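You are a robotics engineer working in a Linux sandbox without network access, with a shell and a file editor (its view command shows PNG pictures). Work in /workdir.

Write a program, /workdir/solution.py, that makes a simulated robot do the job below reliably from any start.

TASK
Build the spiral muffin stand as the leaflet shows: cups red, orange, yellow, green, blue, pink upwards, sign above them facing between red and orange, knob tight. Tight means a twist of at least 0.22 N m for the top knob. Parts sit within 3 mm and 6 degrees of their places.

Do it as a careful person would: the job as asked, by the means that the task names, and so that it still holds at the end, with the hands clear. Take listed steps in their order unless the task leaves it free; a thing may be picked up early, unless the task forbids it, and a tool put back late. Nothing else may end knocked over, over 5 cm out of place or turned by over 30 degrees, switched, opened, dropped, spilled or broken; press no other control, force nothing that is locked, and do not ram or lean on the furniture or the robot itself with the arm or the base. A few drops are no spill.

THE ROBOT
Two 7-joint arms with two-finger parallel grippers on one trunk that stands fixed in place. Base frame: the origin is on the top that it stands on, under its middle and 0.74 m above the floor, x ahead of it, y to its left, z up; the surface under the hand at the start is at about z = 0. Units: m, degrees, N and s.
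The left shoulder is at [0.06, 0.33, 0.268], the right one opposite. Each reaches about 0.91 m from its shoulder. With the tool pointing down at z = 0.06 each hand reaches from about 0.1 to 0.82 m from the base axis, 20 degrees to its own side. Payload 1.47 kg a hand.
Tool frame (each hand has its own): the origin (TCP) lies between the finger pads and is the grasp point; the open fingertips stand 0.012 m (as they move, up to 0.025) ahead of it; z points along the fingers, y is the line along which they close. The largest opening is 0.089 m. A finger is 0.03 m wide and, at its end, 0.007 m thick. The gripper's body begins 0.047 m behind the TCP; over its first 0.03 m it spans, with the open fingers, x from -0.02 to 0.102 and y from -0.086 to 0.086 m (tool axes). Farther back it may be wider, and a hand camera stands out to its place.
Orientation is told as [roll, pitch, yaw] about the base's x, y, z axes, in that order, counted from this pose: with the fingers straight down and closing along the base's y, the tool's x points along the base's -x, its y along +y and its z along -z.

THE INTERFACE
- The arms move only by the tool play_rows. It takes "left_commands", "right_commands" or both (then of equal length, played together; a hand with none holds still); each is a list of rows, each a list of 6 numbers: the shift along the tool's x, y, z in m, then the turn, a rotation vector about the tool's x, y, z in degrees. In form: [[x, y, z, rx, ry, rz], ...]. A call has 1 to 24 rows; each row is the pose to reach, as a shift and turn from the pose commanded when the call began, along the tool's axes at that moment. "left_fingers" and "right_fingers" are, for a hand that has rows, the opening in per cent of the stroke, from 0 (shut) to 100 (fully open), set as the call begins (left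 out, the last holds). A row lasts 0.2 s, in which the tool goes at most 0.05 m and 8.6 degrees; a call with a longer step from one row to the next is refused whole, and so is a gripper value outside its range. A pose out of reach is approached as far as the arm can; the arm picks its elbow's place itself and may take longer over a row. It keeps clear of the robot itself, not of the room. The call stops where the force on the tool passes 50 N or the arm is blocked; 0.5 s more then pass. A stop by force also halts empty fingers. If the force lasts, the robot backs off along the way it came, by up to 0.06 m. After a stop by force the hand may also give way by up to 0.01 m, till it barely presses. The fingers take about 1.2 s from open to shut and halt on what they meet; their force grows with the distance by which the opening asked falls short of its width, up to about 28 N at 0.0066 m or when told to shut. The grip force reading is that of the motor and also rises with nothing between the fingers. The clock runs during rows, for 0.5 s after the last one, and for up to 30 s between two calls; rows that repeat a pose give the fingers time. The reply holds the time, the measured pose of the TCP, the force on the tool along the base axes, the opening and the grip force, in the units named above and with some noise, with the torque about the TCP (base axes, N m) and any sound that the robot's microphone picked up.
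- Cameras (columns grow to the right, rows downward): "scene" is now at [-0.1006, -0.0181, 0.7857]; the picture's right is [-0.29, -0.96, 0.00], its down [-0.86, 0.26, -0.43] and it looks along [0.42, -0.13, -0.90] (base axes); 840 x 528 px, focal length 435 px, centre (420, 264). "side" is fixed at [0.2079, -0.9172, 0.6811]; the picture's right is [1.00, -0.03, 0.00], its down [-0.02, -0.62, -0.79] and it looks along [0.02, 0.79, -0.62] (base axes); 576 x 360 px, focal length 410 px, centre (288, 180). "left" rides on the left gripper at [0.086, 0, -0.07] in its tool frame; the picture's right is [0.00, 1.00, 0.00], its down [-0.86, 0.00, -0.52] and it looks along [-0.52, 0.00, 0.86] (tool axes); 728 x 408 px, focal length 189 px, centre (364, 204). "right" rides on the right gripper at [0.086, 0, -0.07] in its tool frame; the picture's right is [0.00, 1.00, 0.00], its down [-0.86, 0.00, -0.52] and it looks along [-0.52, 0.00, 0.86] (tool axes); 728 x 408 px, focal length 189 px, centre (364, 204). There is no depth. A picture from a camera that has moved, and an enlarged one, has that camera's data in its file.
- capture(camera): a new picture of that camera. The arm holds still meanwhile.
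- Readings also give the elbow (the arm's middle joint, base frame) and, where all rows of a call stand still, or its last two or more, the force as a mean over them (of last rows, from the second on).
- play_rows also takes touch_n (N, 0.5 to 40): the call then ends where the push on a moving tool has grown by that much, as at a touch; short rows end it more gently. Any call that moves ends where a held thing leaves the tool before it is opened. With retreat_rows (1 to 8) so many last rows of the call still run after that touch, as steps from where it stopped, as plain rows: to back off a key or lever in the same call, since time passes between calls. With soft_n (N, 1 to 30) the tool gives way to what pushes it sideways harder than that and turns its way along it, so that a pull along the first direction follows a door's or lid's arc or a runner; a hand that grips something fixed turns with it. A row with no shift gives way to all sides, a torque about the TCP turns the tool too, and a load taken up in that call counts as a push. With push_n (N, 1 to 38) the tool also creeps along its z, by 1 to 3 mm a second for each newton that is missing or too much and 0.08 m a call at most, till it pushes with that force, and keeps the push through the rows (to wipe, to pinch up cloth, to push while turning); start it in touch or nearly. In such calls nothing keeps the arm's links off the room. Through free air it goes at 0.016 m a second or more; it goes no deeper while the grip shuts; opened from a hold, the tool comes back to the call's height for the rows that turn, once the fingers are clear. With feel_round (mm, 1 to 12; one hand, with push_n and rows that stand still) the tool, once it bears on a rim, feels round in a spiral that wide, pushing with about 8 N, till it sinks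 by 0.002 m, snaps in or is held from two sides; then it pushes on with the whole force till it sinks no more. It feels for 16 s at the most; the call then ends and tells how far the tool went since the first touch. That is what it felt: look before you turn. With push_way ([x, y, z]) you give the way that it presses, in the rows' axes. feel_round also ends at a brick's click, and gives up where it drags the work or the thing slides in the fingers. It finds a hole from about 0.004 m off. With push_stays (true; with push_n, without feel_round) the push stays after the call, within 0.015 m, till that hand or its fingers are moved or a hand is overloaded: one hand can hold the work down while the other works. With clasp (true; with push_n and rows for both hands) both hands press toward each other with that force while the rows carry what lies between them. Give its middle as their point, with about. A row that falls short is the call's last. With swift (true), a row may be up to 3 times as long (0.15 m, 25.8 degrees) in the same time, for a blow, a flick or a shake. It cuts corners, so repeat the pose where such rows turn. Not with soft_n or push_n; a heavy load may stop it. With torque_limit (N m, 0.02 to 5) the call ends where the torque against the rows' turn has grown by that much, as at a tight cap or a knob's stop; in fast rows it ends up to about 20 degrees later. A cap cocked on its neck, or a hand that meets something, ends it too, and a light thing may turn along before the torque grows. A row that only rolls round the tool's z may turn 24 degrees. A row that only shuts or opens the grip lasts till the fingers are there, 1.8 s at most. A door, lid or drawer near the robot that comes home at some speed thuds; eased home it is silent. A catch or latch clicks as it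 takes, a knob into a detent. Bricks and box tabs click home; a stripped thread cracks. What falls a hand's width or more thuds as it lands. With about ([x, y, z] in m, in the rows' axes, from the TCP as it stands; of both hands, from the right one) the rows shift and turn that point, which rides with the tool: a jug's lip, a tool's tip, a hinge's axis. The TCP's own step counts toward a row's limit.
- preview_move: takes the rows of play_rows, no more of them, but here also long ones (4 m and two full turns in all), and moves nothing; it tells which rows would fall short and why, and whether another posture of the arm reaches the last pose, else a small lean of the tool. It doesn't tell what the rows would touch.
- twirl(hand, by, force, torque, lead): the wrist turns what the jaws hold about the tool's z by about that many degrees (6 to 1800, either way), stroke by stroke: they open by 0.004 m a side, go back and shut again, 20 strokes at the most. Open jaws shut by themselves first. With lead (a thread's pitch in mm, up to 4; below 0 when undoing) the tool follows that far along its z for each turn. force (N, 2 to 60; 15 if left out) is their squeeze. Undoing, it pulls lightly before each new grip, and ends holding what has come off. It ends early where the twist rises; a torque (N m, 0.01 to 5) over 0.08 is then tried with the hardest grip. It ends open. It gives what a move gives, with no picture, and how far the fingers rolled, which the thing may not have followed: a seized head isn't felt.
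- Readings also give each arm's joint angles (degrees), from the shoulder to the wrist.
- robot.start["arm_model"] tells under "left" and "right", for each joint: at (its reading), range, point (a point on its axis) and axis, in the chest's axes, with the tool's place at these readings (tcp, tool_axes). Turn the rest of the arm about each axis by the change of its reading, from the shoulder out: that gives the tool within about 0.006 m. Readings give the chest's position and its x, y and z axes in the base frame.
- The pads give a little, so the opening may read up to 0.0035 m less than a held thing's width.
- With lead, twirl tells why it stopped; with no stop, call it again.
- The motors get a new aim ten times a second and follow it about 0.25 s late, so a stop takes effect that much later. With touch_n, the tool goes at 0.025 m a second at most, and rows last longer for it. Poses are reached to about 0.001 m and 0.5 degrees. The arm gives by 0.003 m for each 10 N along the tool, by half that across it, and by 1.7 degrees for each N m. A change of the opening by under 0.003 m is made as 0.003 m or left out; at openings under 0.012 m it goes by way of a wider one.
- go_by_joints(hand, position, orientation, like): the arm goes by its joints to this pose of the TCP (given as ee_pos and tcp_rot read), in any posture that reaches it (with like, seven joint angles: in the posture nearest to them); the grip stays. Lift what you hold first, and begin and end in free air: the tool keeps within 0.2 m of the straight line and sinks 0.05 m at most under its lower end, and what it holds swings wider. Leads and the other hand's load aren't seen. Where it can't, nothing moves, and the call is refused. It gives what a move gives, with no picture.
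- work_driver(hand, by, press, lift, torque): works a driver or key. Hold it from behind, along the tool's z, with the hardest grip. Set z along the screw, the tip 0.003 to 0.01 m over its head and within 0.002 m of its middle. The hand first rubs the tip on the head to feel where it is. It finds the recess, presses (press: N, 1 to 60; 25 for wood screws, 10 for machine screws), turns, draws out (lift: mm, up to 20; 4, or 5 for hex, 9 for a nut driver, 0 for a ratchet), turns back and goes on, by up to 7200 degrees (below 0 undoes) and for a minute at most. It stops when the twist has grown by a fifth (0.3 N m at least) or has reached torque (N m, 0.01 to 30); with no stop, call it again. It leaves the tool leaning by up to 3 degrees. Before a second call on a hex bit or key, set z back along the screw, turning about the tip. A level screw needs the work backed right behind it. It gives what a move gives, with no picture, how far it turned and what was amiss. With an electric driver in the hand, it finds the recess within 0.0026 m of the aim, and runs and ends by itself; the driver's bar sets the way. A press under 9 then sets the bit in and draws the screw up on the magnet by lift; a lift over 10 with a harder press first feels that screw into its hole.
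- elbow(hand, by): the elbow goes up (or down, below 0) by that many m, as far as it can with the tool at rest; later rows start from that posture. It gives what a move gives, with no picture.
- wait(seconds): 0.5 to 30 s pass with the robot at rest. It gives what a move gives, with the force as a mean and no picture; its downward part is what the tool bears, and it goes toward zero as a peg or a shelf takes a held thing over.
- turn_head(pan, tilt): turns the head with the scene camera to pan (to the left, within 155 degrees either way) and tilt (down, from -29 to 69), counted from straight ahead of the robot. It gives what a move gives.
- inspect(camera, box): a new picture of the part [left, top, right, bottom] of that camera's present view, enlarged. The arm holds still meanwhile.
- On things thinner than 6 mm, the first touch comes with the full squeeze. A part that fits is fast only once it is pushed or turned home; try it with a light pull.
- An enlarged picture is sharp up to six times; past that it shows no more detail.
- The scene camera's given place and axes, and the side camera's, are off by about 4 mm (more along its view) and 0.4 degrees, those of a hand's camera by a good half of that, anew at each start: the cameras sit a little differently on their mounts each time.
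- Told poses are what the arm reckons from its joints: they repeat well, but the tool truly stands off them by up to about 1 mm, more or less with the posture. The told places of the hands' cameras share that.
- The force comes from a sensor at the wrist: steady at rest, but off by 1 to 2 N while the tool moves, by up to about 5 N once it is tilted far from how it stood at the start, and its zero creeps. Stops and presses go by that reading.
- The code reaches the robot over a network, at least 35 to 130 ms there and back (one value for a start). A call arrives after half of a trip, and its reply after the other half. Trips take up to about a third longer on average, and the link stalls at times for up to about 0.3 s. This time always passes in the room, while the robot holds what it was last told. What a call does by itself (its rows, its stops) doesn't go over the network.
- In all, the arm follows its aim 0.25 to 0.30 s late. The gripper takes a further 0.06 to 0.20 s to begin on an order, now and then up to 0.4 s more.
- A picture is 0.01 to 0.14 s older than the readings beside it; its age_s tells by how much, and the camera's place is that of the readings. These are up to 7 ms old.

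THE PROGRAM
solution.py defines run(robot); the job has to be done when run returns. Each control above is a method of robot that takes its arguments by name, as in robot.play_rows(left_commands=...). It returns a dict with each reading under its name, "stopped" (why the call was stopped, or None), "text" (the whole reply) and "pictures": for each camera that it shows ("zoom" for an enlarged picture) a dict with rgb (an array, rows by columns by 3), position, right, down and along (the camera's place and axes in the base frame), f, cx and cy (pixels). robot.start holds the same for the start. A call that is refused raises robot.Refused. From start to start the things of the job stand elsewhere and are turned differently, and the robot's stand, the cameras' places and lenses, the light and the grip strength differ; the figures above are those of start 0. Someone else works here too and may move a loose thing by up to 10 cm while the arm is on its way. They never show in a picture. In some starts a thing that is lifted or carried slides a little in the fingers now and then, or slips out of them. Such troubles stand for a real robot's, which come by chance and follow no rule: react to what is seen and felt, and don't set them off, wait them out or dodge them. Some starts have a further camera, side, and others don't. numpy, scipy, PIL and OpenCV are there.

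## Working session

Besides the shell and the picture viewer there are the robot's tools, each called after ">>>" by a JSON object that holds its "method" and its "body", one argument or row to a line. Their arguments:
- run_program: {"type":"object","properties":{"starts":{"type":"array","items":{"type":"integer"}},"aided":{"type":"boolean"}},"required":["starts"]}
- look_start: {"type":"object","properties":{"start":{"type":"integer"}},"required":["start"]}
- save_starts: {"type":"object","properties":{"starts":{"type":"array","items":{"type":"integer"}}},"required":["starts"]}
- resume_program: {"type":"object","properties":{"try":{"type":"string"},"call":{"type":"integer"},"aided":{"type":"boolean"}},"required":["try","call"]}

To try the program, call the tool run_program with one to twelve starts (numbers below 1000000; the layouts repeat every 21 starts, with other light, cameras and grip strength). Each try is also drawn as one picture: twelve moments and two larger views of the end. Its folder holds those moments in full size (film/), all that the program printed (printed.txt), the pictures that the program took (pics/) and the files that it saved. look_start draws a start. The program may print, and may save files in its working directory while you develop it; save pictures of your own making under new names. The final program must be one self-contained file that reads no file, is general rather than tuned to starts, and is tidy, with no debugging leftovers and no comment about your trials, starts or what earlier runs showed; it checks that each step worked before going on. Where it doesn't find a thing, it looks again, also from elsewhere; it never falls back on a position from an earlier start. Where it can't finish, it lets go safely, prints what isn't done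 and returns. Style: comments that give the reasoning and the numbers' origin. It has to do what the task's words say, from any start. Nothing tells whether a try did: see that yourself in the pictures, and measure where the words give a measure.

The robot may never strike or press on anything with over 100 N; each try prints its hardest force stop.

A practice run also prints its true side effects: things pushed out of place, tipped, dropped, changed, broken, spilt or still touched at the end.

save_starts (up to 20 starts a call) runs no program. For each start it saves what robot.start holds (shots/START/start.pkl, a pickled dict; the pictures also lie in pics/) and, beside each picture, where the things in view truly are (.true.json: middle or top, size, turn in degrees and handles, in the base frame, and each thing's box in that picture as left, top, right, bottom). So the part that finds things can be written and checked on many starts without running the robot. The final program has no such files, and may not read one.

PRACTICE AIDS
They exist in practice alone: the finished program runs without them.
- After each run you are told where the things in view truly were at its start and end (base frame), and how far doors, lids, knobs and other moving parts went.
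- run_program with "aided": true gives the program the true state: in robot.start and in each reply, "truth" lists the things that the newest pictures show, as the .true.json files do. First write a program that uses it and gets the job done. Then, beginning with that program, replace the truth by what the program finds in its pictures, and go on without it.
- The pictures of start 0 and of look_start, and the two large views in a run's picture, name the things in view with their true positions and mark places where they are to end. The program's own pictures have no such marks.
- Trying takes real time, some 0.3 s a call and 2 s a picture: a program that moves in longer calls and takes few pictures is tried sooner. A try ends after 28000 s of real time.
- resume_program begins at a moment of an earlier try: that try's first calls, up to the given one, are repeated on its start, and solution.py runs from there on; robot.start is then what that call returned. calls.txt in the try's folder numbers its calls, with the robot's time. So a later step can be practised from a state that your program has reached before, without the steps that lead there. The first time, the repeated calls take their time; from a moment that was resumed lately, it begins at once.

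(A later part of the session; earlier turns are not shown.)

```bash
cd /workdir; cat src/i_plan.py
```

```text
# ---------------------------------------------------------------------------------------------
# Planning: which hand takes which part with which grip.
# ---------------------------------------------------------------------------------------------
LIFT = 0.055  # the straight way over a part on the table: enough to clear the others
HOVER = POST_TIP + 0.06  # a part's underside comes to the stand at this height
SLANT = 38  # what goes far down the post is held at this tilt, so that the post passes the gripper's body


def leaflet():
    """The steps: each part's name and its pose on the foot, with x along the lowest arm."""
    arms = [upright(0, 0, FOOT_TOP + THICK.height + i * ARM.height, 60 * i) for i in range(6)]
    top = arms[-1][2, 3] + ARM.height
    return [("thick collar", upright(0, 0, FOOT_TOP, 0)), *(("arm", pose) for pose in arms),
            *((colour + " cup", pose @ upright(PEG_OUT, 0, PEG_SEAT, 0)) for colour, pose in zip(COLOURS, arms)),
            ("sign", upright(0, 0, top, 30)), ("thin collar", upright(0, 0, top + SIGN.height, 0)),
            ("knob", upright(0, 0, top + SIGN.height + THIN.height, 0))]


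STEPS = leaflet()
TURNS = {name: index for index, (name, _) in enumerate(STEPS)}  # the last step that needs each name
ONWARD, PLAIN, STEEP = range(3)  # a grip suits the part's next place, or the table only, or is a last resort


def upright_grips(kind):
    """An arm's bar must not point at the camera, and the sign is held across its face."""
    azimuths = {ARM: range(-150, 151, 10), ARM_END: (0, 180), SIGN: (90, 270)}.get(kind, range(0, 360, 15))
    tilts = {THICK: ((SLANT,), (0, 20, -20), (-40, -55)), ARM: ((SLANT,), (0, 20), (-20, -40, -55)),
             ARM_END: ((), (0, 10, -10), (30, -30)), CUP: ((0, 20, -20, 30, SLANT), (-SLANT,), (-55,)),
             SIGN: ((0, 15, -15, 30), (-30,), (SLANT, -45, -55)), THIN: ((0,), (15, -15, 30, -30), (SLANT, -55)),
             KNOB: ((0,), (20, -20, SLANT), (-40, -55))}[kind]
    return [((azimuth, tilt, use), grasp_of(kind, azimuth, tilt))
            for use in (ONWARD, PLAIN, STEEP) for tilt in tilts[use] for azimuth in azimuths]


def fallen_grips(kind):
    """The fingers close along the line that it is rolled about; a round one may be rolled any way."""
    grips = []
    for tilt, azimuth in itertools.product(np.linspace(*TILTS, 11), range(0, 360, 180 if kind.period else 15)):
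        own = azimuth if kind.period else 180 * (tilt < 0)
        if (grasp := fallen_grasp_of(kind, own, tilt)) is not None:
            grips.append(((azimuth, tilt, ONWARD), upright(0, 0, 0, azimuth - own) @ grasp))
    return grips


@functools.cache
def grips_of(kind):
    """The ways to hold a kind: rows of azimuth, tilt and use; the tool's poses; and the part's
    outline in the tool's frame."""
    grips, grasps = map(np.array, zip(*(fallen_grips if kind.fallen else upright_grips)(kind)))
    return grips, grasps, np.array([apply(inverse(grasp), kind.shape.points[::8]) for grasp in grasps])


def opening_for(kind):
    return round(kind.width + 0.016, 3)


def stands_on_table(pose):
    return pose[2, 3] < FOOT_TOP / 2 or lean_of(pose) > 45


@dataclass
class Plan:
    cost: float
    hand: str
    part: Part
    kind: Kind  # tells how it is held
    spin: float  # turns the part's frame, by one of its symmetries, to suit the grasp
    grasp: np.ndarray
    fetch_joints: np.ndarray
    place_joints: np.ndarray
    target: np.ndarray
    rests: dict


@dataclass
class Access:
    """For each hand and grip: the cost of coming down to a part at this pose, and the joint angles to begin with."""
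    kind: Kind
    pose: np.ndarray
    rests: dict
    costs: np.ndarray
    joints: np.ndarray

    def __bool__(self):
        return bool(np.isfinite(self.costs).any())


def pair(part, fetching, placing, extra=0.0):
    """The easiest plan that joins these two accesses with one grip, or None."""
    kind, (grips, grasps, _) = fetching.kind, grips_of(fetching.kind)
    spins = grips[:, None, 0] - grips[:, 0]
    same = (grips[:, None, 1] == grips[:, 1]) & (spins % (kind.period or 1) == 0)
    costs = fetching.costs[:, :, None] + placing.costs[:, None] + np.where(same, np.abs(grips[:, 1]) / 100 + (grips[:, 2] == STEEP), np.inf)
    costs += np.abs(fetching.joints[:, :, None] - placing.joints[:, None]).sum(3) / 1000 + extra
    side, i, j = best = np.unravel_index(costs.argmin(), costs.shape)
    if np.isinf(costs[best]):
        return None
    return Plan(costs[best], HANDS[side], part, kind, spins[i, j], grasps[j],
                fetching.joints[side, i], placing.joints[side, j], placing.pose, fetching.rests)


def cheapest(plans):
    return min(filter(None, plans), key=lambda plan: plan.cost, default=None)


class Planner(Scout):
    @property
    def done(self):
        """How many steps are done."""
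        return max(len(self.stand) - 2, 0)

    @property
    def loose(self):
        return [part for part in self.room.parts if part.kind is not TIN and part not in self.stand]

    @contextlib.contextmanager
    def foreseen(self, count, gone=(), yaw=0):
        """Within this the room is as it will be after that many steps, without the parts that are gone."""
        real, frame = (self.room.parts, self.stand), self.stand[0].pose @ upright(0, 0, 0, yaw)
        coming = [Part(name, KIT[name], frame @ place) for name, place in STEPS[self.done:count]]
        self.room.parts, self.stand = [part for part in real[0] if part not in gone] + coming, real[1] + coming
        try:
            yield frame
        finally:
            self.room.parts, self.stand = real

    def bearers(self, pose):
        """What of the stand a part at that pose touches, or slides along."""
        if stands_on_table(pose):
            return []
        if apart(pose, self.stand[0].pose) < PEG_OUT / 2:
            return [self.stand[1], [part for part in self.stand if part.kind not in (CUP, POST)][-1]]
        arms = [part for part in self.stand if part.kind is ARM]
        return [min(arms, key=lambda arm: abs(arm.pose[2, 3] + PEG_SEAT - pose[2, 3]))]

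    def access(self, kind, pose, spared=(), use=ONWARD):
        grips, grasps, loads = grips_of(kind)
        x, y, z = (pose @ grasps)[:, 2, :3].T  # how far the tool's axes point upwards
        tilts = np.degrees(np.arctan2(-x, -z)).round()
        tried = (grips[:, 2] <= use) & (np.abs(y) < 0.1) & (tilts >= TILTS[0]) & (tilts <= TILTS[1])
        rise = LIFT if stands_on_table(pose) else HOVER - pose[2, 3]
        access = Access(kind, pose, self.room.rests, np.full((2, len(grips)), np.inf), np.zeros((2, len(grips), 7)))
        for side, hand in enumerate(HANDS):
            access.costs[side, tried], access.joints[side, tried] = self.room.visits(
                hand, pose @ grasps[tried], rise, opening_for(kind), loads[tried], [*spared, *self.bearers(pose)])
        return access

    def fetchings(self, part, use=PLAIN):
        """All accesses to a loose part."""
        kinds = (ARM, ARM_END) if part.kind is ARM else (part.kind,)
        return list(filter(None, (self.access(kind, part.pose, [part], use) for kind in kinds)))

    def placings(self, kind, step, spared=()):
        """The accesses to where a part goes next: its place on the stand, or room to be set upright."""
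        places = self.free_places(kind)[:60] @ kind.tipped if kind.fallen else [self.stand[0].pose @ STEPS[step][1]]
        return list(itertools.islice(filter(None, (self.access(kind, place, spared) for place in places)), 12))

    def direct(self, parts, step):
        """The easiest way to take one of these like parts to its next place in one grip, or None."""
        placings = self.placings(parts[0].kind, step, parts[:len(parts) == 1])
        fetchings = [(part, self.access(part.kind, part.pose, [part])) for part in parts if placings]
        return cheapest(pair(*fetching, placing) for fetching in fetchings for placing in placings)

    def somehow(self, planning, parts, step):
        """Plans with the arms at their usual rests, and failing that with them turned away from a part."""
        for shunned in (None, *parts) if parts else ():
            self.choose_rests(shunned)
            plan = planning([shunned] if shunned else parts, step)
            if plan:
                return plan
        return None

    def cramped(self, parts, count, limit, gone=()):
        """Those of the parts that would cost more than the limit to take after that many steps."""
        self.choose_rests()
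        found = []
        for part in (part for part in parts if apart(part.pose, self.stand[0].pose) < 0.3):
            with self.foreseen(count, [*gone, *(other for other in self.loose if TURNS[other.name] < TURNS[part.name])]):
                if not any(fetching.costs.min() < limit for fetching in self.fetchings(part)):
                    found.append(part)
        return found

    def free_places(self, kind):
        """Poses on the table with room all round, the roomiest first, and those in front before those aside."""
        places = np.array([upright(x, y, 0, yaw) for x in np.arange(0.16, 0.58, 0.04) for y in np.arange(-0.52, 0.53, 0.04)
                           for yaw in range(0, 360, 60 if kind.period > 60 or kind.fallen else 360)])
        solids, middle = Part("", kind, np.eye(4)).solids(), self.stand[0].pose[:2, 3]
        around = np.r_[self.room.solids(), self.room.trunk, [(*middle, 0, PEG_OUT + 0.06, 0, 0)]] + (0, 0, 0, 0.03, 0.3, 0)
        centres = carry(places, solids[:, :3])
        gaps = np.minimum(least_gap(centres, solids[:, 3], around), self.room.clutter_gap(centres, solids[:, 3] + 0.03))
        order = np.argsort(0.1 * np.hypot(places[:, 0, 3] - 0.33, places[:, 1, 3]) - gaps)
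        return places[order[gaps[order] > -0.015]]

    def detour(self, parts, step):
        """A plan that takes one of the parts to a place on the table from which it can go on at
        that step, or None."""
        kind, plans = parts[0].kind, []
        fetchings = [(part, fetching) for part in parts for fetching in self.fetchings(part, STEEP)]
        with self.foreseen(step, parts):
            placings = self.placings(kind, step)
        for count, place in enumerate(self.free_places(kind)[:150] if placings and fetchings else ()):
            with self.foreseen(step):
                again = self.access(kind, place)
            if onward := cheapest(pair(parts[0], again, placing) for placing in placings):
                plans += [pair(part, fetching, self.access(fetching.kind, place, use=STEEP), onward.cost)
                          for part, fetching in fetchings]
            if any(plans) and count >= 10:
                break
        return cheapest(plans)

    def choose_spiral(self):
        """The lowest arm may point along any of the post's six flats. Takes the one that leaves the
        hands most room for the cups and the sign, and turns the foot's frame to it."""
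        costs = {yaw: [] for yaw in range(0, 360, 60)}
        for yaw, (step, (name, place)) in itertools.product(costs, enumerate(STEPS)):
            if KIT[name] in (CUP, SIGN):
                with self.foreseen(step, self.loose, yaw) as frame:
                    costs[yaw].append(min(self.access(KIT[name], frame @ place).costs.min(), 100))
        trace("spiral", np.round(list(costs.values()), 1).tolist())
        self.move_stand(self.stand[0].pose @ upright(0, 0, 0, min(costs, key=lambda yaw: np.square(costs[yaw]).sum())))

    def best_move(self):
        """The plan for the next part. What has fallen over is set upright first. Of the arms, those
        go first that the growing stand would shut in; any other part that it would shut in is moved
        out beforehand."""
        step, name = self.done, STEPS[self.done][0]
        for part in (part for part in self.loose if part.kind.fallen):
            if plan := self.somehow(self.direct, [part], step) or self.somehow(self.detour, [part], step):
                return plan
        standing = [part for part in self.loose if not part.kind.fallen]
        parts = [part for part in standing if part.name == name]
        if all(part.name != name for part in self.loose):
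            raise Trouble(f"the {name} is not to be seen")
        urgent = self.cramped(parts, TURNS[name], 2) if len(parts) > 1 else []
        plan = self.somehow(self.direct, urgent, step) or self.somehow(self.direct, parts, step)
        if plan:
            for part in self.cramped([part for part in standing if part is not plan.part], step + 1, 4, [plan.part]):
                detour = self.somehow(self.detour, [part], step + 1 if part.kind is ARM else TURNS[part.name])
                if detour:
                    return detour
        plan = plan or self.somehow(self.detour, urgent, step) or self.somehow(self.detour, parts, step)
        if not plan:
            for poses in self.room.barred.values():
                poses.clear()  # what failed once is better than nothing
            raise Trouble(f"no hand can take the {name} to its place")
        return plan

    def next_move(self):
        """The best move for which the arm also finds a way with the part in its hand."""
        for _ in range(6):
            plan = self.best_move()
            room, load = copy.copy(self.room), apply(inverse(plan.grasp), plan.kind.shape.points[::8])
            room.parts, room.rests = [part for part in room.parts if part is not plan.part], plan.rests
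            if room.route(plan.hand, plan.fetch_joints, plan.place_joints, opening_for(plan.kind), load) is not None:
                return plan
            self.room.barred[plan.hand].append(plan.part.pose @ upright(0, 0, 0, plan.spin) @ plan.grasp)
        raise Trouble(f"no way was found for the {plan.part.name}")
```

```bash
cd /workdir; cat src/j_job.py
```

```text
# ---------------------------------------------------------------------------------------------
# The job.
# ---------------------------------------------------------------------------------------------
TWIST = 0.3  # N m for the knob: the 0.22 asked for, and a margin for the sensor
THREAD = 1.25  # mm, the pitch of the M8 stud
THREAD_LENGTH = 0.008  # the knob's way from where the thread takes it to its seat
GUARD = 8  # N: a move in what should be free air ends at this touch, well over the sensor's errors


@dataclass
class Load:
    hand: str
    part: Part
    pose: np.ndarray  # in the tool's frame

    def outline(self):
        return apply(self.pose, self.part.kind.shape.points[::8])


class Job(Planner):
    def __init__(self, robot):
        super().__init__(robot)
        self.load = None
        self.way_out = None  # the hand that has gone down to something, its opening, and where it began
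        self.zero = np.zeros(3)  # the force reading with the load in free air

    # ----- Moving -----

    def begin_visit(self, hand, joints, goal, kind):
        """Brings the hand to these joint angles, from which it can come straight down to the goal."""
        load = self.load.outline() if self.load else None
        try:
            self.travel(hand, joints, load)
            if not (self.room.descends(hand, goal, opening_for(kind), load) and self.rig.reaches(hand, goal)):
                raise NoWay(f"the {hand} hand can't get down to its place")
        except NoWay:
            self.room.barred[hand].append(goal)
            raise
        self.way_out = hand, opening_for(kind), self.rig.tool(hand)[2, 3]
        self.track_load()

    def end_visit(self, **options):
        """Back up the straight way that the hand came down."""
        hand, _, height = self.way_out
        tool = self.rig.tool(hand)
        stop = self.rig.glide(hand, shifted(tool, max(height - tool[2, 3], 0) * UP), 0.02, **options)
        self.track_load()
        if stop:
            raise Trouble(f"the {hand} hand was stopped on its way up: {stop}")
        self.way_out = None

    def track_load(self):
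        if self.load:
            part, hand = self.load.part, self.load.hand
            part.pose = self.rig.tool(hand) @ self.load.pose
            if self.rig.width(hand) < part.kind.width - 0.006:
                self.load = None
                self.upset.add(part.name)
                raise Trouble(f"the {part.name} slipped out of the fingers")

    def move_load(self, pose, *pace, **options):
        """A straight move that brings the load to that pose. Gives the reason of a stop, or None."""
        stop = self.rig.glide(self.load.hand, pose @ inverse(self.load.pose), *pace, **options)
        self.track_load()
        return stop

    # ----- Taking a part -----

    def locate(self, hand, part, reach):
        """Measures a part on the table from close by."""
        kind, near = part.kind, [other for other in self.room.parts if other is not part and apart(other.pose, part.pose) < 0.16]
        view = self.look(hand, apply(part.pose, kind.shape.points), reach + 0.008, near)
        turns = np.arange(-30, 30, 4) if kind.period == 60 and reach > 0.005 else (-4, 0, 4) if kind.period else (0,)
        pose = search(view, kind.shape, [part.pose @ upright(0, 0, 0, angle) for angle in turns], reach, 0.001)[1]
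        pose = refine([view], kind.shape, pose, on_table(kind, 0.003, 5))[0]
        trace("locate", part.name, pose, support(view, kind.shape, pose), "moved", change_of(inverse(part.pose) @ pose), truth_error(part, pose))
        trace_fit("locate " + part.name, [view], kind.shape, pose)
        if support(view, kind.shape, pose) < 0.4:
            self.upset.add(part.name)
            raise Trouble(f"the {part.name} is not where it was seen")
        part.pose = pose

    def fetch(self, plan):
        """Takes the part and carries it to where its straight way down begins."""
        rig, hand, part, kind = self.rig, plan.hand, plan.part, plan.kind
        self.room.rests, part.kind = plan.rests, kind
        trace("PLAN", part.name, hand, plan.cost, part.pose, "grasp", plan.grasp[:3, 2])
        part.pose = part.pose @ upright(0, 0, 0, plan.spin)
        rig.jaws(hand, opening_for(kind))
        self.begin_visit(hand, plan.fetch_joints, part.pose @ plan.grasp, kind)
        for reach, height, row in ((0.012, max(kind.height + 0.012, 0.03), 0.005), (0.004, 0.0, 0.004)):
            self.locate(hand, part, reach)
            if rig.glide(hand, shifted(part.pose @ plan.grasp, height * UP), row, touch_n=4):
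                raise Trouble(f"something is in the way of the fingers at the {part.name}")
        rig.jaws(hand, 0.0)
        trace("gripped", rig.width(hand), rig.state[hand + "_grasp_force"], rig.force(hand), "off", change_of(inverse(part.pose @ plan.grasp) @ rig.tool(hand)))
        if not -0.004 < rig.width(hand) - kind.width < 0.002:
            raise Trouble(f"the fingers did not close on the {part.name}")
        self.load = Load(hand, part, inverse(rig.tool(hand)) @ part.pose)
        self.load.pose[1, 3] -= apply(self.load.pose, (kind.middle, 0, kind.height))[1]  # the fingers have centred it
        self.room.parts.remove(part)
        self.end_visit()
        self.begin_visit(hand, plan.place_joints, plan.target @ plan.grasp, kind)

    def check_grip(self, view, target):
        """Measures how the load sits in the fingers. If it has slid, the hand must still fit at the target."""
        hand, part, pose = self.load.hand, self.load.part, self.load.pose
        frame = pose_of(apply(pose, part.kind.height * UP), turn("y", np.degrees(np.arctan2(pose[0, 2], pose[2, 2]))))
        shape = Group([Part(part.name, part.kind, pose)], frame)
        score, fitted = fit_held(view.from_tool(), shape, frame, bool(part.kind.period))
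        trace("in hand", part.name, change_of(inverse(frame) @ fitted), score, self.rig.width(hand), truth_error(part, view.tool @ pose))
        trace_fit("held " + part.name, [view.from_tool()], shape, fitted)
        if score < 0.3:
            raise Trouble(f"the {part.name} is not seen in the fingers as it was gripped")
        self.load.pose = fitted @ inverse(frame) @ pose
        self.track_load()
        if not alike(fitted, frame, 0.003):
            goal, opening = target @ inverse(self.load.pose), opening_for(part.kind)
            gap = self.room.hand_gaps(hand, goal[None], opening, None, self.bearers(target), HOVER - target[2, 3])[0][0]
            if gap < 0.004 or not self.room.descends(hand, goal, opening, self.load.outline()):
                raise Trouble(f"the {part.name} has slid too far in the fingers")

    # ----- Putting it on -----

    def line_up(self, place):
        """Measures the post, or a cup's peg, from two heights, in the same pictures as the load, so
        that the camera's errors cancel. Leaves the load just over it, and gives its target."""
        part, foot, target, views = self.load.part, self.stand[0], self.stand[0].pose @ place, []
        if part.kind is CUP:
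            marks = self.bearers(target)
            frame, heights = marks[0].pose @ upright(PEG_OUT, 0, PEG_SEAT, 0), (0.1, 0.055)
        else:
            marks = [other for other in self.stand[1:] if other.kind in (POST, THIN, SIGN)]
            frame, heights = foot.pose @ upright(0, 0, POST_TIP - 0.01, 0), (0.065, 0.025)
        for height in heights:
            if self.move_load(pose_of(frame[:3, 3] + height * UP, target[:3, :3]), 0.005, touch_n=GUARD):
                self.room.barred[self.load.hand].append(target @ inverse(self.load.pose))
                raise Trouble(f"something is in the way of the {part.name}")
            shown = np.r_[apply(part.pose, part.kind.shape.points), [frame[:3, 3] - 0.02 * UP]]
            views.append(self.look(self.load.hand, shown, 0.012))
            self.check_grip(views[-1], target)
            views[-1].blockers += [(other.kind.shape, other.pose) for other in (*self.stand, part) if other not in marks]
        shape = Group(marks, frame)
        pose = search(views[0], shape, [frame], 0.008, 0.0007)[1]
        pose = refine(views, shape, pose, np.array([0.003, 0.003, 0.001, 0, 0, 0.5]))[0]
        trace("line up", part.name, change_of(inverse(frame) @ pose), *(support(view, shape, pose) for view in views))
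        trace_fit("line up " + part.name, views, shape, pose)
        if max(support(view, shape, pose) for view in views) < 0.35:
            self.calibrated.clear()
            raise Trouble(f"the place for the {part.name} is not where it was seen")
        if part.kind is CUP:
            target = pose_of(pose[:3, 3], target[:3, :3])
        else:
            self.move_stand(upright(*pose[:2, 3], 0, yaw_of(pose)))
            target = shifted(foot.pose @ place, (pose[2, 3] - frame[2, 3]) * UP)
        for _ in range(2):  # the second move takes out what the first one missed
            self.move_load(pose_of(pose[:3, 3] + 0.014 * UP, target[:3, :3]))
        return target

    def push(self):
        return self.rig.force(self.load.hand) - self.zero

    def feel_down(self, height, limit):
        """Lets the load down in steps of 2 mm at the most, till it is at that height or stands firm
        against limit newtons. The arm gives 0.25 mm a newton downwards and 0.15 sideways; each
        step gives way a little more than that to the sideways push, so the post leads the load."""
        part, stalls = self.load.part, 0
        while part.pose[2, 3] > height and stalls < 3:
            before, push = part.pose[2, 3], self.push()
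            self.move_load(shifted(part.pose, 0.0002 * push * (1, 1, 0) - min(0.00025 * (limit - push[2]), 0.002) * UP))
            trace("  feel", part.pose[2, 3], self.push(), np.array(self.rig.state[self.load.hand + "_wrist_torque"]))
            stalls = stalls + 1 if before - part.pose[2, 3] < 0.0003 else 0
        return part.pose[2, 3] <= height

    def run_down(self, height, touch):
        """Lets the load down quickly, in stretches of 40 mm; tells whether it met nothing."""
        part = self.load.part
        while part.pose[2, 3] > height + 0.001:
            way = 0.0002 * self.push() * (1, 1, 0) - min(part.pose[2, 3] - height, 0.04) * UP
            stop = self.move_load(shifted(part.pose, way), 0.005 if touch > 5 else 0.002, touch_n=touch)
            trace("  run", part.pose[2, 3], self.push(), np.array(self.rig.state[self.load.hand + "_wrist_torque"]), "touch" if stop else "")
            if stop:
                return False
        return True

    def slide_on(self, seat):
        """The post's tapered tip centres a part, but one that is turned too far stops on its
        shoulder; it is then tried 4, 8 and 12 degrees to either side."""
        part = self.load.part
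        if not self.run_down(POST_SHOULDER + 0.005, 4) and part.pose[2, 3] > POST_TIP - 0.008:
            raise Trouble(f"the {part.name} has missed the post")
        for twist in (4, -8, 12, -16, 20, -24, None):
            if self.feel_down(max(POST_SHOULDER - 0.005, seat - 0.001), 8) or part.pose[2, 3] < seat + 0.001:
                break
            if twist is None:
                raise Trouble(f"the {part.name} does not go onto the post")
            self.move_load(shifted(part.pose, 0.004 * UP) @ upright(0, 0, 0, twist))
        while not self.run_down(seat + 0.003, 9):
            if not self.feel_down(max(part.pose[2, 3] - 0.005, seat + 0.003), 12):
                self.room.barred[self.load.hand].append(shifted(self.rig.tool(self.load.hand), (seat - part.pose[2, 3]) * UP))
                raise Trouble(f"the {part.name} sticks on the post")
        if seat < POST_SHOULDER - 0.005:
            self.feel_down(seat - 0.002, 4)

    def peg_on(self, seat):
        """A cup's socket and the knob's bore find their peg from about 1.2 mm off; if the part stops
        on the peg's tip, places round that are tried."""
        part, aim = self.load.part, self.load.part.pose
        for shift in (np.zeros(3), *(0.0016 * RING[::2])):
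            self.move_load(shifted(aim, shift))
            self.run_down(seat + 0.003, 3)
            if part.pose[2, 3] < seat + 0.006:
                self.feel_down(seat - 0.002, 3)
            if part.pose[2, 3] < seat + 0.002:
                return
            self.move_load(shifted(part.pose, (aim[2, 3] - part.pose[2, 3]) * UP))
        raise Trouble(f"the {part.name} does not go onto its peg")

    def screw_on(self, seat):
        """Sets the knob on the stud and turns it, three turns at a time; about six bring it home.
        The hand drifts meanwhile, so it is set back to the knob's axis and height each time."""
        rig, hand = self.rig, self.load.hand
        self.peg_on(seat + THREAD_LENGTH)
        trace("knob touches", self.load.part.pose)
        home, self.load = shifted(rig.tool(hand), (seat - self.load.part.pose[2, 3]) * UP), None
        for height in (THREAD_LENGTH / 2, 0, 0, 0, 0, 0):
            stop = rig.call("twirl", hand=hand, by=1080, force=15, torque=TWIST, lead=THREAD)
            trace("twirl", stop, rig.tool(hand)[:3, 3], rig.state.get("fingers rolled"))
            if stop and "rose to the torque" in stop:
                return
            self.let_go()
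            rig.glide(hand, upright(*home[:3, 3] + height * UP, yaw_of(rig.tool(hand) @ inverse(home))) @ pose_of(axes=home[:3, :3]))
        raise Trouble("the knob does not get tight")

    def let_go(self):
        self.load = None
        self.rig.jaws(*self.way_out[:2])

    def set_down(self, place):
        part = self.load.part
        self.move_load(shifted(place, 0.02 * UP))
        self.zero = self.rig.force(self.load.hand)
        self.run_down(place[2, 3] - 0.005, 3)
        self.let_go()
        part.pose, part.kind = place, ARM if part.kind is ARM_END else part.kind
        self.room.parts.append(part)
        self.end_visit()

    def check_seat(self, hand, part, target):
        """Looks whether a part sits within the 3 mm and 6 degrees allowed; if so its step is done."""
        shape, view = part.kind.shape, self.look(hand, apply(target, part.kind.shape.points), 0.01, self.stand)
        play = (0.001, 0.001, 0.002, 2, 2, 0) if part.kind is CUP else (0.0003, 0.0003, 0.002, 0, 0.5, 2 * bool(part.kind.period))
        pose = refine([view], shape, target, np.array(play), 0.003)[0]
        shift, angle = distance(target, pose)
        trace("seat", part.name, change_of(inverse(target) @ pose), support(view, shape, pose), truth_error(part, target))
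        trace_fit("seat " + part.name, [view], shape, pose)
        if support(view, shape, pose) < 0.35 or shift > 0.003 or angle > 6:
            raise Trouble(f"the {part.name} is not seen in its place")
        part.pose = upright(*target[:3, 3], yaw_of(pose))
        self.stand.append(part)
        self.room.parts.append(part)

    def put_on(self):
        hand, part = self.load.hand, self.load.part
        target = self.line_up(STEPS[self.done][1])
        self.zero = self.rig.force(hand)
        if part.kind is KNOB:
            self.screw_on(target[2, 3])
        elif part.kind is CUP:
            self.peg_on(target[2, 3])
        else:
            self.slide_on(target[2, 3])
        self.let_go()
        self.rig.glide(hand, shifted(self.rig.tool(hand), 0.05 * UP), 0.015)
        self.check_seat(hand, part, target)
        self.end_visit()

    # ----- The whole job -----

    def free_hands(self):
        """Back into free air with empty hands; a load goes back onto the table."""
        with contextlib.suppress(Trouble):
            self.track_load()
            if self.way_out and self.load:
                self.end_visit(touch_n=12)  # what sticks on the post is left there, or the stand would be lifted
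        if self.way_out:
            self.let_go()
            self.end_visit()
        if self.load:
            hand, kind = self.load.hand, self.load.part.kind
            places = self.free_places(kind)[:100]
            costs, entries = self.room.visits(hand, places @ inverse(self.load.pose), LIFT, opening_for(kind),
                                              np.array([self.load.outline()] * len(places)))
            if not np.isfinite(costs.min()):
                raise Trouble(f"there is no place to put the {self.load.part.name} down")
            self.begin_visit(hand, entries[costs.argmin()], places[costs.argmin()] @ inverse(self.load.pose), kind)
            self.set_down(places[costs.argmin()])

    def recount(self):
        """If the next part is missing from the table, it may have slid into its place on the stand."""
        name, place = STEPS[self.done]
        if name != "knob" and sum(part.name == name for part in self.loose) <= TURNS[name] - self.done:
            target, ways = self.stand[0].pose @ place, np.arange(0, 360, 30.0)
            eyes = target[:3, 3] * (1, 1, 0) - 0.12 * heading(ways) + 0.35 * UP
            for hand in sorted(self.calibrated):
                if self.place_camera(hand, eyes, [tool_axes(way, 0) for way in ways]):
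                    with contextlib.suppress(Trouble):
                        return self.check_seat(hand, Part(name, KIT[name], target), target)

    def get_ready(self):
        """At the start and after any trouble: empty hands, and a new look at everything."""
        self.free_hands()
        if not self.stand:
            self.first_look()
        self.choose_rests()
        self.survey([name for name, _ in STEPS[self.done:]])
        self.recount()
        if self.done < 2:
            self.choose_spiral()

    def build(self):
        """Goes on for as long as six attempts or moves at the most lead to each further step."""
        ready, attempts = False, [0] * len(STEPS)
        while self.done < len(STEPS):
            attempts[self.done] += 1
            try:
                if not ready:
                    self.get_ready()
                    ready = True
                plan = self.next_move()
                self.fetch(plan)
                if stands_on_table(plan.target):
                    self.set_down(plan.target)
                    ready = not plan.kind.fallen
                else:
                    self.put_on()
            except Trouble as trouble:
                trace("TROUBLE", trouble)
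                ready = False
                if self.done < len(STEPS) and attempts[self.done] >= 6:
                    raise


def run(robot):
    job = Job(robot)
    try:
        job.build()
        print("The muffin stand is built.")
    except Trouble as trouble:
        print(f"Gave up: {trouble}. Not done: {', '.join(name for name, _ in STEPS[job.done:])}.")
    for tidy in (job.free_hands, *(functools.partial(job.rest, hand) for hand in HANDS)):
        with contextlib.suppress(Trouble):
            tidy()
```

```bash
cd /workdir; cat dev/hooks.py dev/load.py dev/off.py dev/p1.py dev/fits.py dev/ed.py
```

```text
import pickle, time, traceback
_LOG = open("log.txt", "w"); _S = {"rig": None, "truth": {}, "n": 0, "t0": time.time()}
def _fmt(a):
    if isinstance(a, np.ndarray):
        if a.shape == (4, 4): return "<%.1f %.1f %.1f y%.1f l%.1f>" % (*a[:3, 3] * 1000, yaw_of(a), lean_of(a))
        if a.shape == (6,): return "[%.2f %.2f %.2f mm %.2f %.2f %.2f]" % (*a[:3] * 1000, *a[3:])
        return "[" + " ".join("%.4g" % x for x in a.ravel().round(4)) + "]"
    return "%.4g" % a if isinstance(a, (float, np.floating)) else str(a)
def trace(*a):
    r = _S["rig"]; _LOG.write("%6.1f #%d %s\n" % (r.state["time"] if r else 0, _S.get("calls", 0), " ".join(map(_fmt, a)))); _LOG.flush()
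def trace_fit(tag, views, shape, pose):
    for v in views:
        im = v.rgb[..., ::-1].copy()
        for u in v.edges(shape, pose)[1]: cv2.circle(im, (int(round(u[0] * 4)), int(round(u[1] * 4))), 4, (0, 255, 0), -1, cv2.LINE_AA, 2)
        _S["n"] += 1; cv2.putText(im, "%d %s" % (_S["n"], tag), (3, 16), 0, .6, (0, 255, 255), 2); cv2.imwrite("fit%03d.jpg" % _S["n"], im, [1, 88])
    keep = [dict(rgb=cv2.imencode(".png", v.rgb)[1], f=v.f, centre=v.centre, told=v.told, pose=v.pose, wood=v.wood, camera=v.camera, balls=v.balls,
                 blockers=[(_name_of(s), p) for s, p in v.blockers]) for v in views]
    members = [(_name_of(s), p) for s, p in getattr(shape, "members", [(shape, np.eye(4))])]
    pickle.dump(dict(tag=tag, views=keep, members=members, pose=pose, truth=_S["rig"].state.get("truth")), open("fit%03d.pkl" % _S["n"], "wb"))
def _name_of(shape):
    for n, k in {**KIT, "post": POST}.items():
        if k.shape is shape: return n
    return ("hand", [o for o in np.arange(0, 91) / 1000 if _S["hands"].get(round(o, 3)) is shape])
_S["hands"] = {}
_hand_shape = hand_shape
def hand_shape(o):
    _S["hands"][round(o, 3)] = _hand_shape(o); return _hand_shape(o)
def trace_stock(found, names, views):
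    miss = list(names); [miss.remove(p.name) for p in found]; E = []
    for p in found:
        c = [t for t in _S["truth"].values() if p.name in t["name"]]
        if c: E.append(min(np.linalg.norm(np.array(t["centre"][:2]) - apply(p.pose, (0.0415 if p.name == "arm" else 0, 0, 0))[:2]) for t in c) * 1000)
    trace("stock", len(views), "views; missing", miss, "errors", np.round(E, 1))
    for v in views:
        im = v.rgb[..., ::-1].copy()
        for p in found:
            for u in v.edges(p.kind.shape, p.pose)[1][::3]: cv2.circle(im, (int(round(u[0] * 4)), int(round(u[1] * 4))), 2, (0, 255, 0), -1, cv2.LINE_AA, 2)
        _S["n"] += 1; cv2.putText(im, "%d stock" % _S["n"], (3, 16), 0, .6, (0, 255, 255), 2); cv2.imwrite("fit%03d.jpg" % _S["n"], im, [1, 88])
_call = Rig.call
def _logged_call(self, control, **arguments):
    _S["rig"] = self; _S["calls"] = _S.get("calls", 0) + 1
    stop = _call(self, control, **arguments)
    if control in ("capture", "inspect"):
        for t in self.state.get("truth") or []: _S["truth"][(t["name"], tuple(np.round(t["centre"], 2)))] = t
    if stop and "as much as was asked" not in stop: trace("   STOP", control, stop)
    if "sound" in self.state and self.state["sound"]: trace("   SOUND", self.state.pop("sound"))
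    return stop
Rig.call = _logged_call
_run = run
def run(robot):
    try: _run(robot)
    except Exception: trace(traceback.format_exc()); print("EXC", traceback.format_exc()[-300:])
    trace("END real %.0f s" % (time.time() - _S["t0"]))
def truth_error(part, pose):
    L = [t for t in _S["rig"].state.get("truth") or [] if part.name.split()[0] in t["name"] and part.name.split()[-1] in t["name"]]
    if not L: return ""
    k = part.kind; P = k.shape.points; c = apply(pose, (0.0415 if k is ARM else 0.00125 if k is SIGN else 0, 0, P[:, 2].max() / 2))
    t = min(L, key=lambda t: np.linalg.norm(t["centre"] - c)); d = (np.array(t["centre"]) - c) * 1000
    return "TRUE(%.1f %.1f %.1f y%.1f)" % (*d, wrap(t["yaw"] - 90 * (k is SIGN) - yaw_of(pose), k.period) if k.period else 0)
def trace_swing(hand, goal, actual):
    if np.abs(goal - actual).max() > 4: trace("   swing off", hand, goal.round(), actual.round())
def trace_watch(view, shape, old, pose, here, there, shown):
    _S.setdefault("watch", []).append((here, there))
    if there > here + 0.05 or here < 0.3 or view.camera != "scene":
        trace("   watch", view.camera, here, there, shown, (pose - old)[:2, 3]); trace_fit("watch", [view], shape, pose)
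_run2 = run
def run(robot):
    _run2(robot); W = np.array(_S.get("watch", [(0, 0)])); trace("watch here min/med", W[:, 0].min(), np.median(W[:, 0]), "gain max", (W[:, 1] - W[:, 0]).max())
_next_move = Planner.next_move
def _saved_move(self):
    r = self.rig
    pickle.dump(dict(parts=[(p.name, p.pose, self.stand.index(p) if p in self.stand else -1) for p in self.room.parts], mounts=r.mounts, rests=self.room.rests, 
                     heights=self.room.heights, state={k: v for k, v in r.state.items() if k != "pictures"}, calibrated=self.calibrated), open("state%03d.pkl" % _S["calls"], "wb"))
    if not _S.get("saved"): _S["saved"] = 1; pickle.dump(dict(r.robot.start), open("start.pkl", "wb"))
    return _next_move(self)
Planner.next_move = _saved_move
def restore(robot, folder, call, cls=None):
    class Wrapped:
        start = pickle.load(open(folder + "/start.pkl", "rb"))
        def __getattr__(s, k): return getattr(robot, k)
    D = pickle.load(open(folder + "/state%03d.pkl" % call, "rb")); J = (cls or Job)(Wrapped()); K = {**KIT, "post": POST}
    J.rig.state.update(D["state"]); J.rig.mounts = D["mounts"]; J.room.rests = D["rests"]; J.calibrated = D["calibrated"]; J.room.set_clutter(D["heights"])
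    J.room.parts = [Part(n, K[n], p) for n, p, i in D["parts"]]; J.stand = [p for i, p in sorted((d[2], p) for d, p in zip(D["parts"], J.room.parts) if d[2] >= 0)]
    return J
import glob as _g
for _f in sorted(_g.glob('/workdir/src/*.py')): exec(compile(open(_f).read(),_f,'exec'))
exec(open('/workdir/dev/data.py').read())
def draw(view,shape,pose,im=None,col=(0,255,0),k=1):
    im=cv2.resize(view.rgb[...,::-1],None,fx=k,fy=k,interpolation=cv2.INTER_CUBIC) if im is None else im
    for u in (view.edges(shape,pose)[1]+.5)*k-.5: cv2.circle(im,(int(round(u[0]*4)),int(round(u[1]*4))),3,col,-1,cv2.LINE_AA,2)
    return im
def tile(ims,c,w=None,out='/tmp/a.png'):
    w=w or ims[0].shape[1];h=int(w*ims[0].shape[0]/ims[0].shape[1]);ims=[cv2.resize(i,(w,h),interpolation=cv2.INTER_AREA) for i in ims]
    while len(ims)%c: ims.append(ims[0]*0)
    cv2.imwrite(out,np.vstack([np.hstack(ims[i:i+c]) for i in range(0,len(ims),c)]))
class FakeRobot:
    def __init__(s,start): s.start=start
def replay(D):
    """views of a recorded survey, with the robot as blocker"""
    rig=Rig(FakeRobot(D['start']));room=Room(rig);V=[]
    for s in D['shots']:
        rig.state.update(s['state']);v=View(s['pic'],s['cam'],wood=rig.lenses[s['cam']].wood);v.tag=s['tag']
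        v.balls=np.concatenate([room.trunk]+[b for h in HANDS for b in room.body(h,rig.joints(h))[:1 if h==s['cam'] else 2]])
        v.balls=v.balls[np.linalg.norm(v.balls[:,:3]-v.pose[:3,3],axis=1)>v.balls[:,5]+0.03]
        if s['cam'] in HANDS: v.blockers=[(hand_shape(rig.opening(s['cam'])),rig.tool(s['cam']))]
        V.append(v)
    return rig,room,V
def load_fit(path):
    D=pickle.load(open(path,'rb'));V=[];K={**KIT,'post':POST}
    sh=lambda n:K[n].shape if isinstance(n,str) else hand_shape(float(n[1][0]))
    for d in D['views']:
        t=d['told'];v=View(dict(rgb=cv2.imdecode(d['rgb'],1),f=d['f'],cx=d['centre'][0]+.5,cy=d['centre'][1]+.5,position=t[:3,3],right=t[:3,0],down=t[:3,1],along=t[:3,2]),d['camera'],wood=d['wood'])
        v.pose=d['pose'];v.balls=d['balls'];v.blockers=[(sh(n),p) for n,p in d['blockers']];V.append(v)
    G=Group([],np.eye(4));G.members=[(sh(n),p) for n,p in D['members']]
    D.update(views=V,shape=G);return D
exec(open('/workdir/dev/load.py').read())
def trace(*a): pass
def offline(run,call,cls=None):
    folder='/workdir/runs/'+run;D=pickle.load(open(folder+'/state%03d.pkl'%call,'rb'));J=(cls or Job)(FakeRobot(pickle.load(open(folder+'/start.pkl','rb'))));K={**KIT,'post':POST}
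    J.rig.state.update(D['state']);J.rig.mounts=D['mounts'];J.room.rests=D['rests'];J.calibrated=D['calibrated'];J.room.set_clutter(D['heights'])
    J.room.parts=[Part(d[0],K[d[0]] if len(d)<4 or d[3]<0 else LIES[K[d[0]]][d[3]],d[1]) for d in D['parts']];J.stand=[p for i,p in sorted((d[2],p) for d,p in zip(D['parts'],J.room.parts) if d[2]>=0)]
    return J
def show(p): return '%s %s cost %.1f part (%.0f %.0f y%.0f) -> (%.0f %.0f %.0f y%.0f l%.0f) tool z %s'%(p.part.name,p.hand,p.cost,*p.part.pose[:2,3]*1000,yaw_of(p.part.pose),*p.target[:3,3]*1000,yaw_of(p.target),lean_of(p.target),p.grasp[:3,2].round(2))
# offline planning through all steps from the true layouts (s>=100: layout s%20 with its parts shuffled)
exec(open('/workdir/dev/load.py').read())
import lay
def trace(*a): pass
V=len(sys.argv)>2
def setup(s):
    D=pickle.load(open(f'/workdir/shots/{s%20}/start.pkl','rb'));J=Planner(FakeRobot(D))
    T=truth_parts(lay.layout(s%20));foot=[p for p in T if p.kind is FOOT][0]
    views=[View(D['pictures'][c],c) for c in ('scene','left','right')]
    for v in views:
        v.balls=np.concatenate([J.room.trunk]+[b for h in HANDS for b in J.room.body(h,J.rig.joints(h))[:1 if h==v.camera else 2]]);v.balls=v.balls[gap_to(v.pose[:3,3],v.balls)>.02]
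        if v.camera in HANDS: v.blockers=[(hand_shape(.089),J.rig.tool(v.camera))]
    T+=take_stock(views,['red tin','green tin']+['knob']*(not any(p.kind is KNOB for p in T)))
    J.stand=[foot,Part('post',POST,foot.pose)];J.room.parts=T+J.stand[1:];J.room.set_clutter(map_clutter(views,T))
    if s>=100:
        R=np.random.default_rng(s);L=J.loose;C=[apply(p.pose,(0.0415*(p.kind is ARM),0,0)) for p in L];J.room.parts=[p for p in J.room.parts if p not in L]
        for p in sorted(L,key=lambda p:p.kind not in(ARM,SIGN)):
            for k in range(5000):
                c=C[R.integers(len(C))]+R.normal(0,.01+k*2e-5,3)*(1,1,0);y=R.uniform(0,360);p.pose=upright(*(c-0.0415*(p.kind is ARM)*heading(y)),y);S=p.solids()
                col=[(.06,.33,0,.07,1,0),(.06,-.33,0,.07,1,0),(0,0,0,.045,1,0)]
                if c[0]>.04 and (gap_to(S[:,None,:3]*(1,1,0),np.r_[J.room.solids()+(0,0,0,.012,.1,0),col])-S[:,3:4]).min()>.014 and J.room.clutter_gap(S[:,:3],S[:,3])>.03: break
            J.room.parts.append(p)
    J.choose_rests();J.choose_spiral()
    for h in HANDS: J.rig.state[h+'_joint angles']=J.room.rests[h];J.rig.state[h+'_width']=.046
    return J
def fly(J,plan):
    p=plan.part;h=plan.hand;ok=True;J.rig.state[h+'_width']=opening_for(plan.kind);J.room.rests=plan.rests
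    for q,load in((plan.fetch_joints,None),(plan.place_joints,apply(inverse(plan.grasp),p.kind.shape.points[::8])),(J.room.rests[h],None)):
        if load is not None: J.room.parts.remove(p)
        r=J.room.route(h,J.rig.joints(h),q,opening_for(plan.kind),load);ok&=r is not None
        if r is None and V: print('route',h,J.rig.joints(h).round(),q.round(),load is not None);pickle.dump((h,J.rig.joints(h),q,load,J.rig.state[h+'_width'],J.room.rests,[(o.name,o.pose) for o in J.room.parts]),open(f'/tmp/route{s}.pkl','wb'))
        J.rig.state[h+'_joint angles']=q
        if load is not None: p.pose=plan.target;J.room.parts.append(p)
    return ok
if __name__=='__main__':
  for s in eval(sys.argv[1]):
    t0=time.time();J=setup(s);out=[]
    try:
        while J.done<16:
            name=STEPS[J.done][0]
            if name=='knob' and not J.loose: out.append('(no knob)');break
            plan=J.next_move();p=plan.part;tag=p.name.split()[0][:3]+'b'*(plan.kind is ARM_END)+plan.hand[0].upper()+'%.0f'%plan.cost
            if not fly(J,plan): tag+='?ROUTE'
            if not stands_on_table(plan.target): J.stand.append(p);out.append(tag)
            else: out.append('['+tag+']')
            if len(out)>30: raise Trouble('loop')
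    except Trouble as e: out.append('!! '+str(e)+str([(p.pose[:2,3].round(3),round(yaw_of(p.pose)),bool(J.access(p.kind,p.pose,[p],True))) for p in J.loose if p.name==name])+' place %s'%bool(J.access(KIT[name],J.stand[0].pose@STEPS[J.done][1])))
    print(s,' '.join(out),'%.0fs'%(time.time()-t0),flush=True)
import sys,glob,cv2,numpy as np
d=sys.argv[1];d=d if '/' in d else sorted(glob.glob(f'/workdir/runs/{d}*'))[-1]
F=sorted(glob.glob(d+'/fit*.jpg'))
if len(sys.argv)>2: F=[f for f in F if int(f[-7:-4]) in eval(sys.argv[2])]
c=2 if len(F)<=4 else 3 if len(F)<=12 else 4 if len(F)<=24 else 6
w=min(728,1820//c);h=w*408//728
ims=[cv2.resize(cv2.imread(f),(w,h),interpolation=cv2.INTER_AREA) for f in F]
while len(ims)%c: ims.append(ims[0]*0)
cv2.imwrite('/tmp/a.png',np.vstack([np.hstack(ims[i:i+c]) for i in range(0,len(ims),c)]))
def sub(f,a,b):
    f='/workdir/src/'+f;t=open(f).read();assert t.count(a)==1,(f,t.count(a),a);open(f,'w').write(t.replace(a,b))
```

```bash
cd /workdir; ls runs | tail -25; for d in runs/027*; do echo == $d; grep -E "TROUBLE|END|STOP" $d/log.txt | cut -c1-170 | head -14; cat $d/printed.txt | cut -c1-200; done
```

```text
021_start1
021_start10
021_start12
021_start14
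021_start16
021_start18
021_start3
021_start5
022_start10
023_start1
024_start1
025_start1
026_start1
027_start1
027_start10
027_start12
027_start23
027_start25
027_start27
027_start28
027_start29
028_start0
029_start0
030_start0
031_start0
== runs/027_start1
  50.3 #50 TROUBLE the right camera can't get round the post
 569.7 #420 TROUBLE something is in the way of the arm
 637.1 #465 TROUBLE something is in the way of the arm
 712.3 #518 TROUBLE the arm has missed the post
 778.5 #561    STOP play_rows stopped in row 4 (left hand): the held thing left the tool; the commanded pose is now the measured one
 778.5 #561 TROUBLE the arm slipped out of the fingers
 876.7 #627 TROUBLE the arm is not to be seen
 974.3 #691 TROUBLE the arm is not to be seen
 984.3 #696 END real 1133 s
Gave up: the arm is not to be seen. Not done: arm, red cup, orange cup, yellow cup, green cup, blue cup, pink cup, sign, thin collar, knob.
== runs/027_start10
1320.2 #816    STOP twirl the grip shut on nothing
1322.3 #817    STOP twirl the jaws are shut, and hold nothing
1324.5 #818    STOP twirl the jaws are shut, and hold nothing
1326.7 #819    STOP twirl the jaws are shut, and hold nothing
1328.8 #820    STOP twirl the jaws are shut, and hold nothing
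1328.8 #820 TROUBLE the knob does not get tight
1392.9 #874 TROUBLE the knob is not to be seen
1450.2 #923 TROUBLE the knob is not to be seen
1509.1 #972 TROUBLE the knob is not to be seen
1566.0 #1021 TROUBLE the knob is not to be seen
1624.3 #1070 TROUBLE the knob is not to be seen
1628.4 #1072 END real 2079 s
Gave up: the knob is not to be seen. Not done: knob.
== runs/027_start12
  32.7 #32 TROUBLE the stand has been moved
  39.1 #39 TROUBLE the left camera can't get round the post
  40.5 #42 TROUBLE the left camera can't get round the post
  41.8 #45 TROUBLE the left camera can't get round the post
  43.0 #48 TROUBLE the left camera can't get round the post
  44.2 #51 TROUBLE the left camera can't get round the post
  51.3 #55 END real 57 s
Gave up: the left camera can't get round the post. Not done: thick collar, arm, arm, arm, arm, arm, arm, red cup, orange cup, yellow cup, green cup, blue cup, pink cup, sign, thin collar, knob.
== runs/027_start23
 962.0 #696 TROUBLE the sign has missed the post
1080.7 #784 TROUBLE the thin collar is not where it was seen
1371.3 #875    STOP twirl the twist at the wrist rose to the torque asked for
1378.4 #881 END real 1797 s
The muffin stand is built.
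== runs/027_start25
  60.7 #66 TROUBLE the views of the post do not agree
  98.2 #103 TROUBLE the views of the post do not agree
 136.4 #140 TROUBLE the views of the post do not agree
 176.8 #177 TROUBLE the views of the post do not agree
 214.4 #214 TROUBLE the views of the post do not agree
 251.9 #251 TROUBLE the views of the post do not agree
 261.7 #256 END real 264 s
Gave up: the views of the post do not agree. Not done: thick collar, arm, arm, arm, arm, arm, arm, red cup, orange cup, yellow cup, green cup, blue cup, pink cup, sign, thin collar, knob.
== runs/027_start27
 123.0 #92 TROUBLE the left hand can't get down to its place
 191.4 #125 TROUBLE the thick collar is not where it was seen
 389.5 #243    STOP go_by_joints stopped (right hand): the held thing left the tool; the commanded pose is now the measured one
 389.5 #243 TROUBLE the right arm was stopped on its way: stopped (right hand): the held thing left the tool; the commanded pose is now the measured one
1433.5 #886    STOP twirl the twist at the wrist rose to the torque asked for
1442.7 #894 END real 1964 s
The muffin stand is built.
== runs/027_start28
1150.0 #761    STOP twirl the grip shut on nothing
1152.1 #762    STOP twirl the jaws are shut, and hold nothing
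1154.2 #763    STOP twirl the jaws are shut, and hold nothing
1156.3 #764    STOP twirl the jaws are shut, and hold nothing
1158.4 #765    STOP twirl the jaws are shut, and hold nothing
1158.4 #765 TROUBLE the knob does not get tight
1223.0 #820 TROUBLE the knob is not to be seen
1278.6 #869 TROUBLE the knob is not to be seen
1336.0 #918 TROUBLE the knob is not to be seen
1394.0 #967 TROUBLE the knob is not to be seen
1450.0 #1016 TROUBLE the knob is not to be seen
1454.0 #1018 END real 1879 s
Gave up: the knob is not to be seen. Not done: knob.
== runs/027_start29
1022.6 #723    STOP go_by_joints stopped (right hand): the held thing left the tool; the commanded pose is now the measured one
1022.6 #723 TROUBLE the right arm was stopped on its way: stopped (right hand): the held thing left the tool; the commanded pose is now the measured one
1042.8 #738 TROUBLE no hand can take the thin collar to its place
1061.0 #750 TROUBLE no hand can take the thin collar to its place
1079.3 #762 TROUBLE no hand can take the thin collar to its place
1096.9 #774 TROUBLE no hand can take the thin collar to its place
1114.4 #786 TROUBLE no hand can take the thin collar to its place
1121.4 #789 END real 1299 s
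Gave up: no hand can take the thin collar to its place. Not done: thin collar, knob.
```

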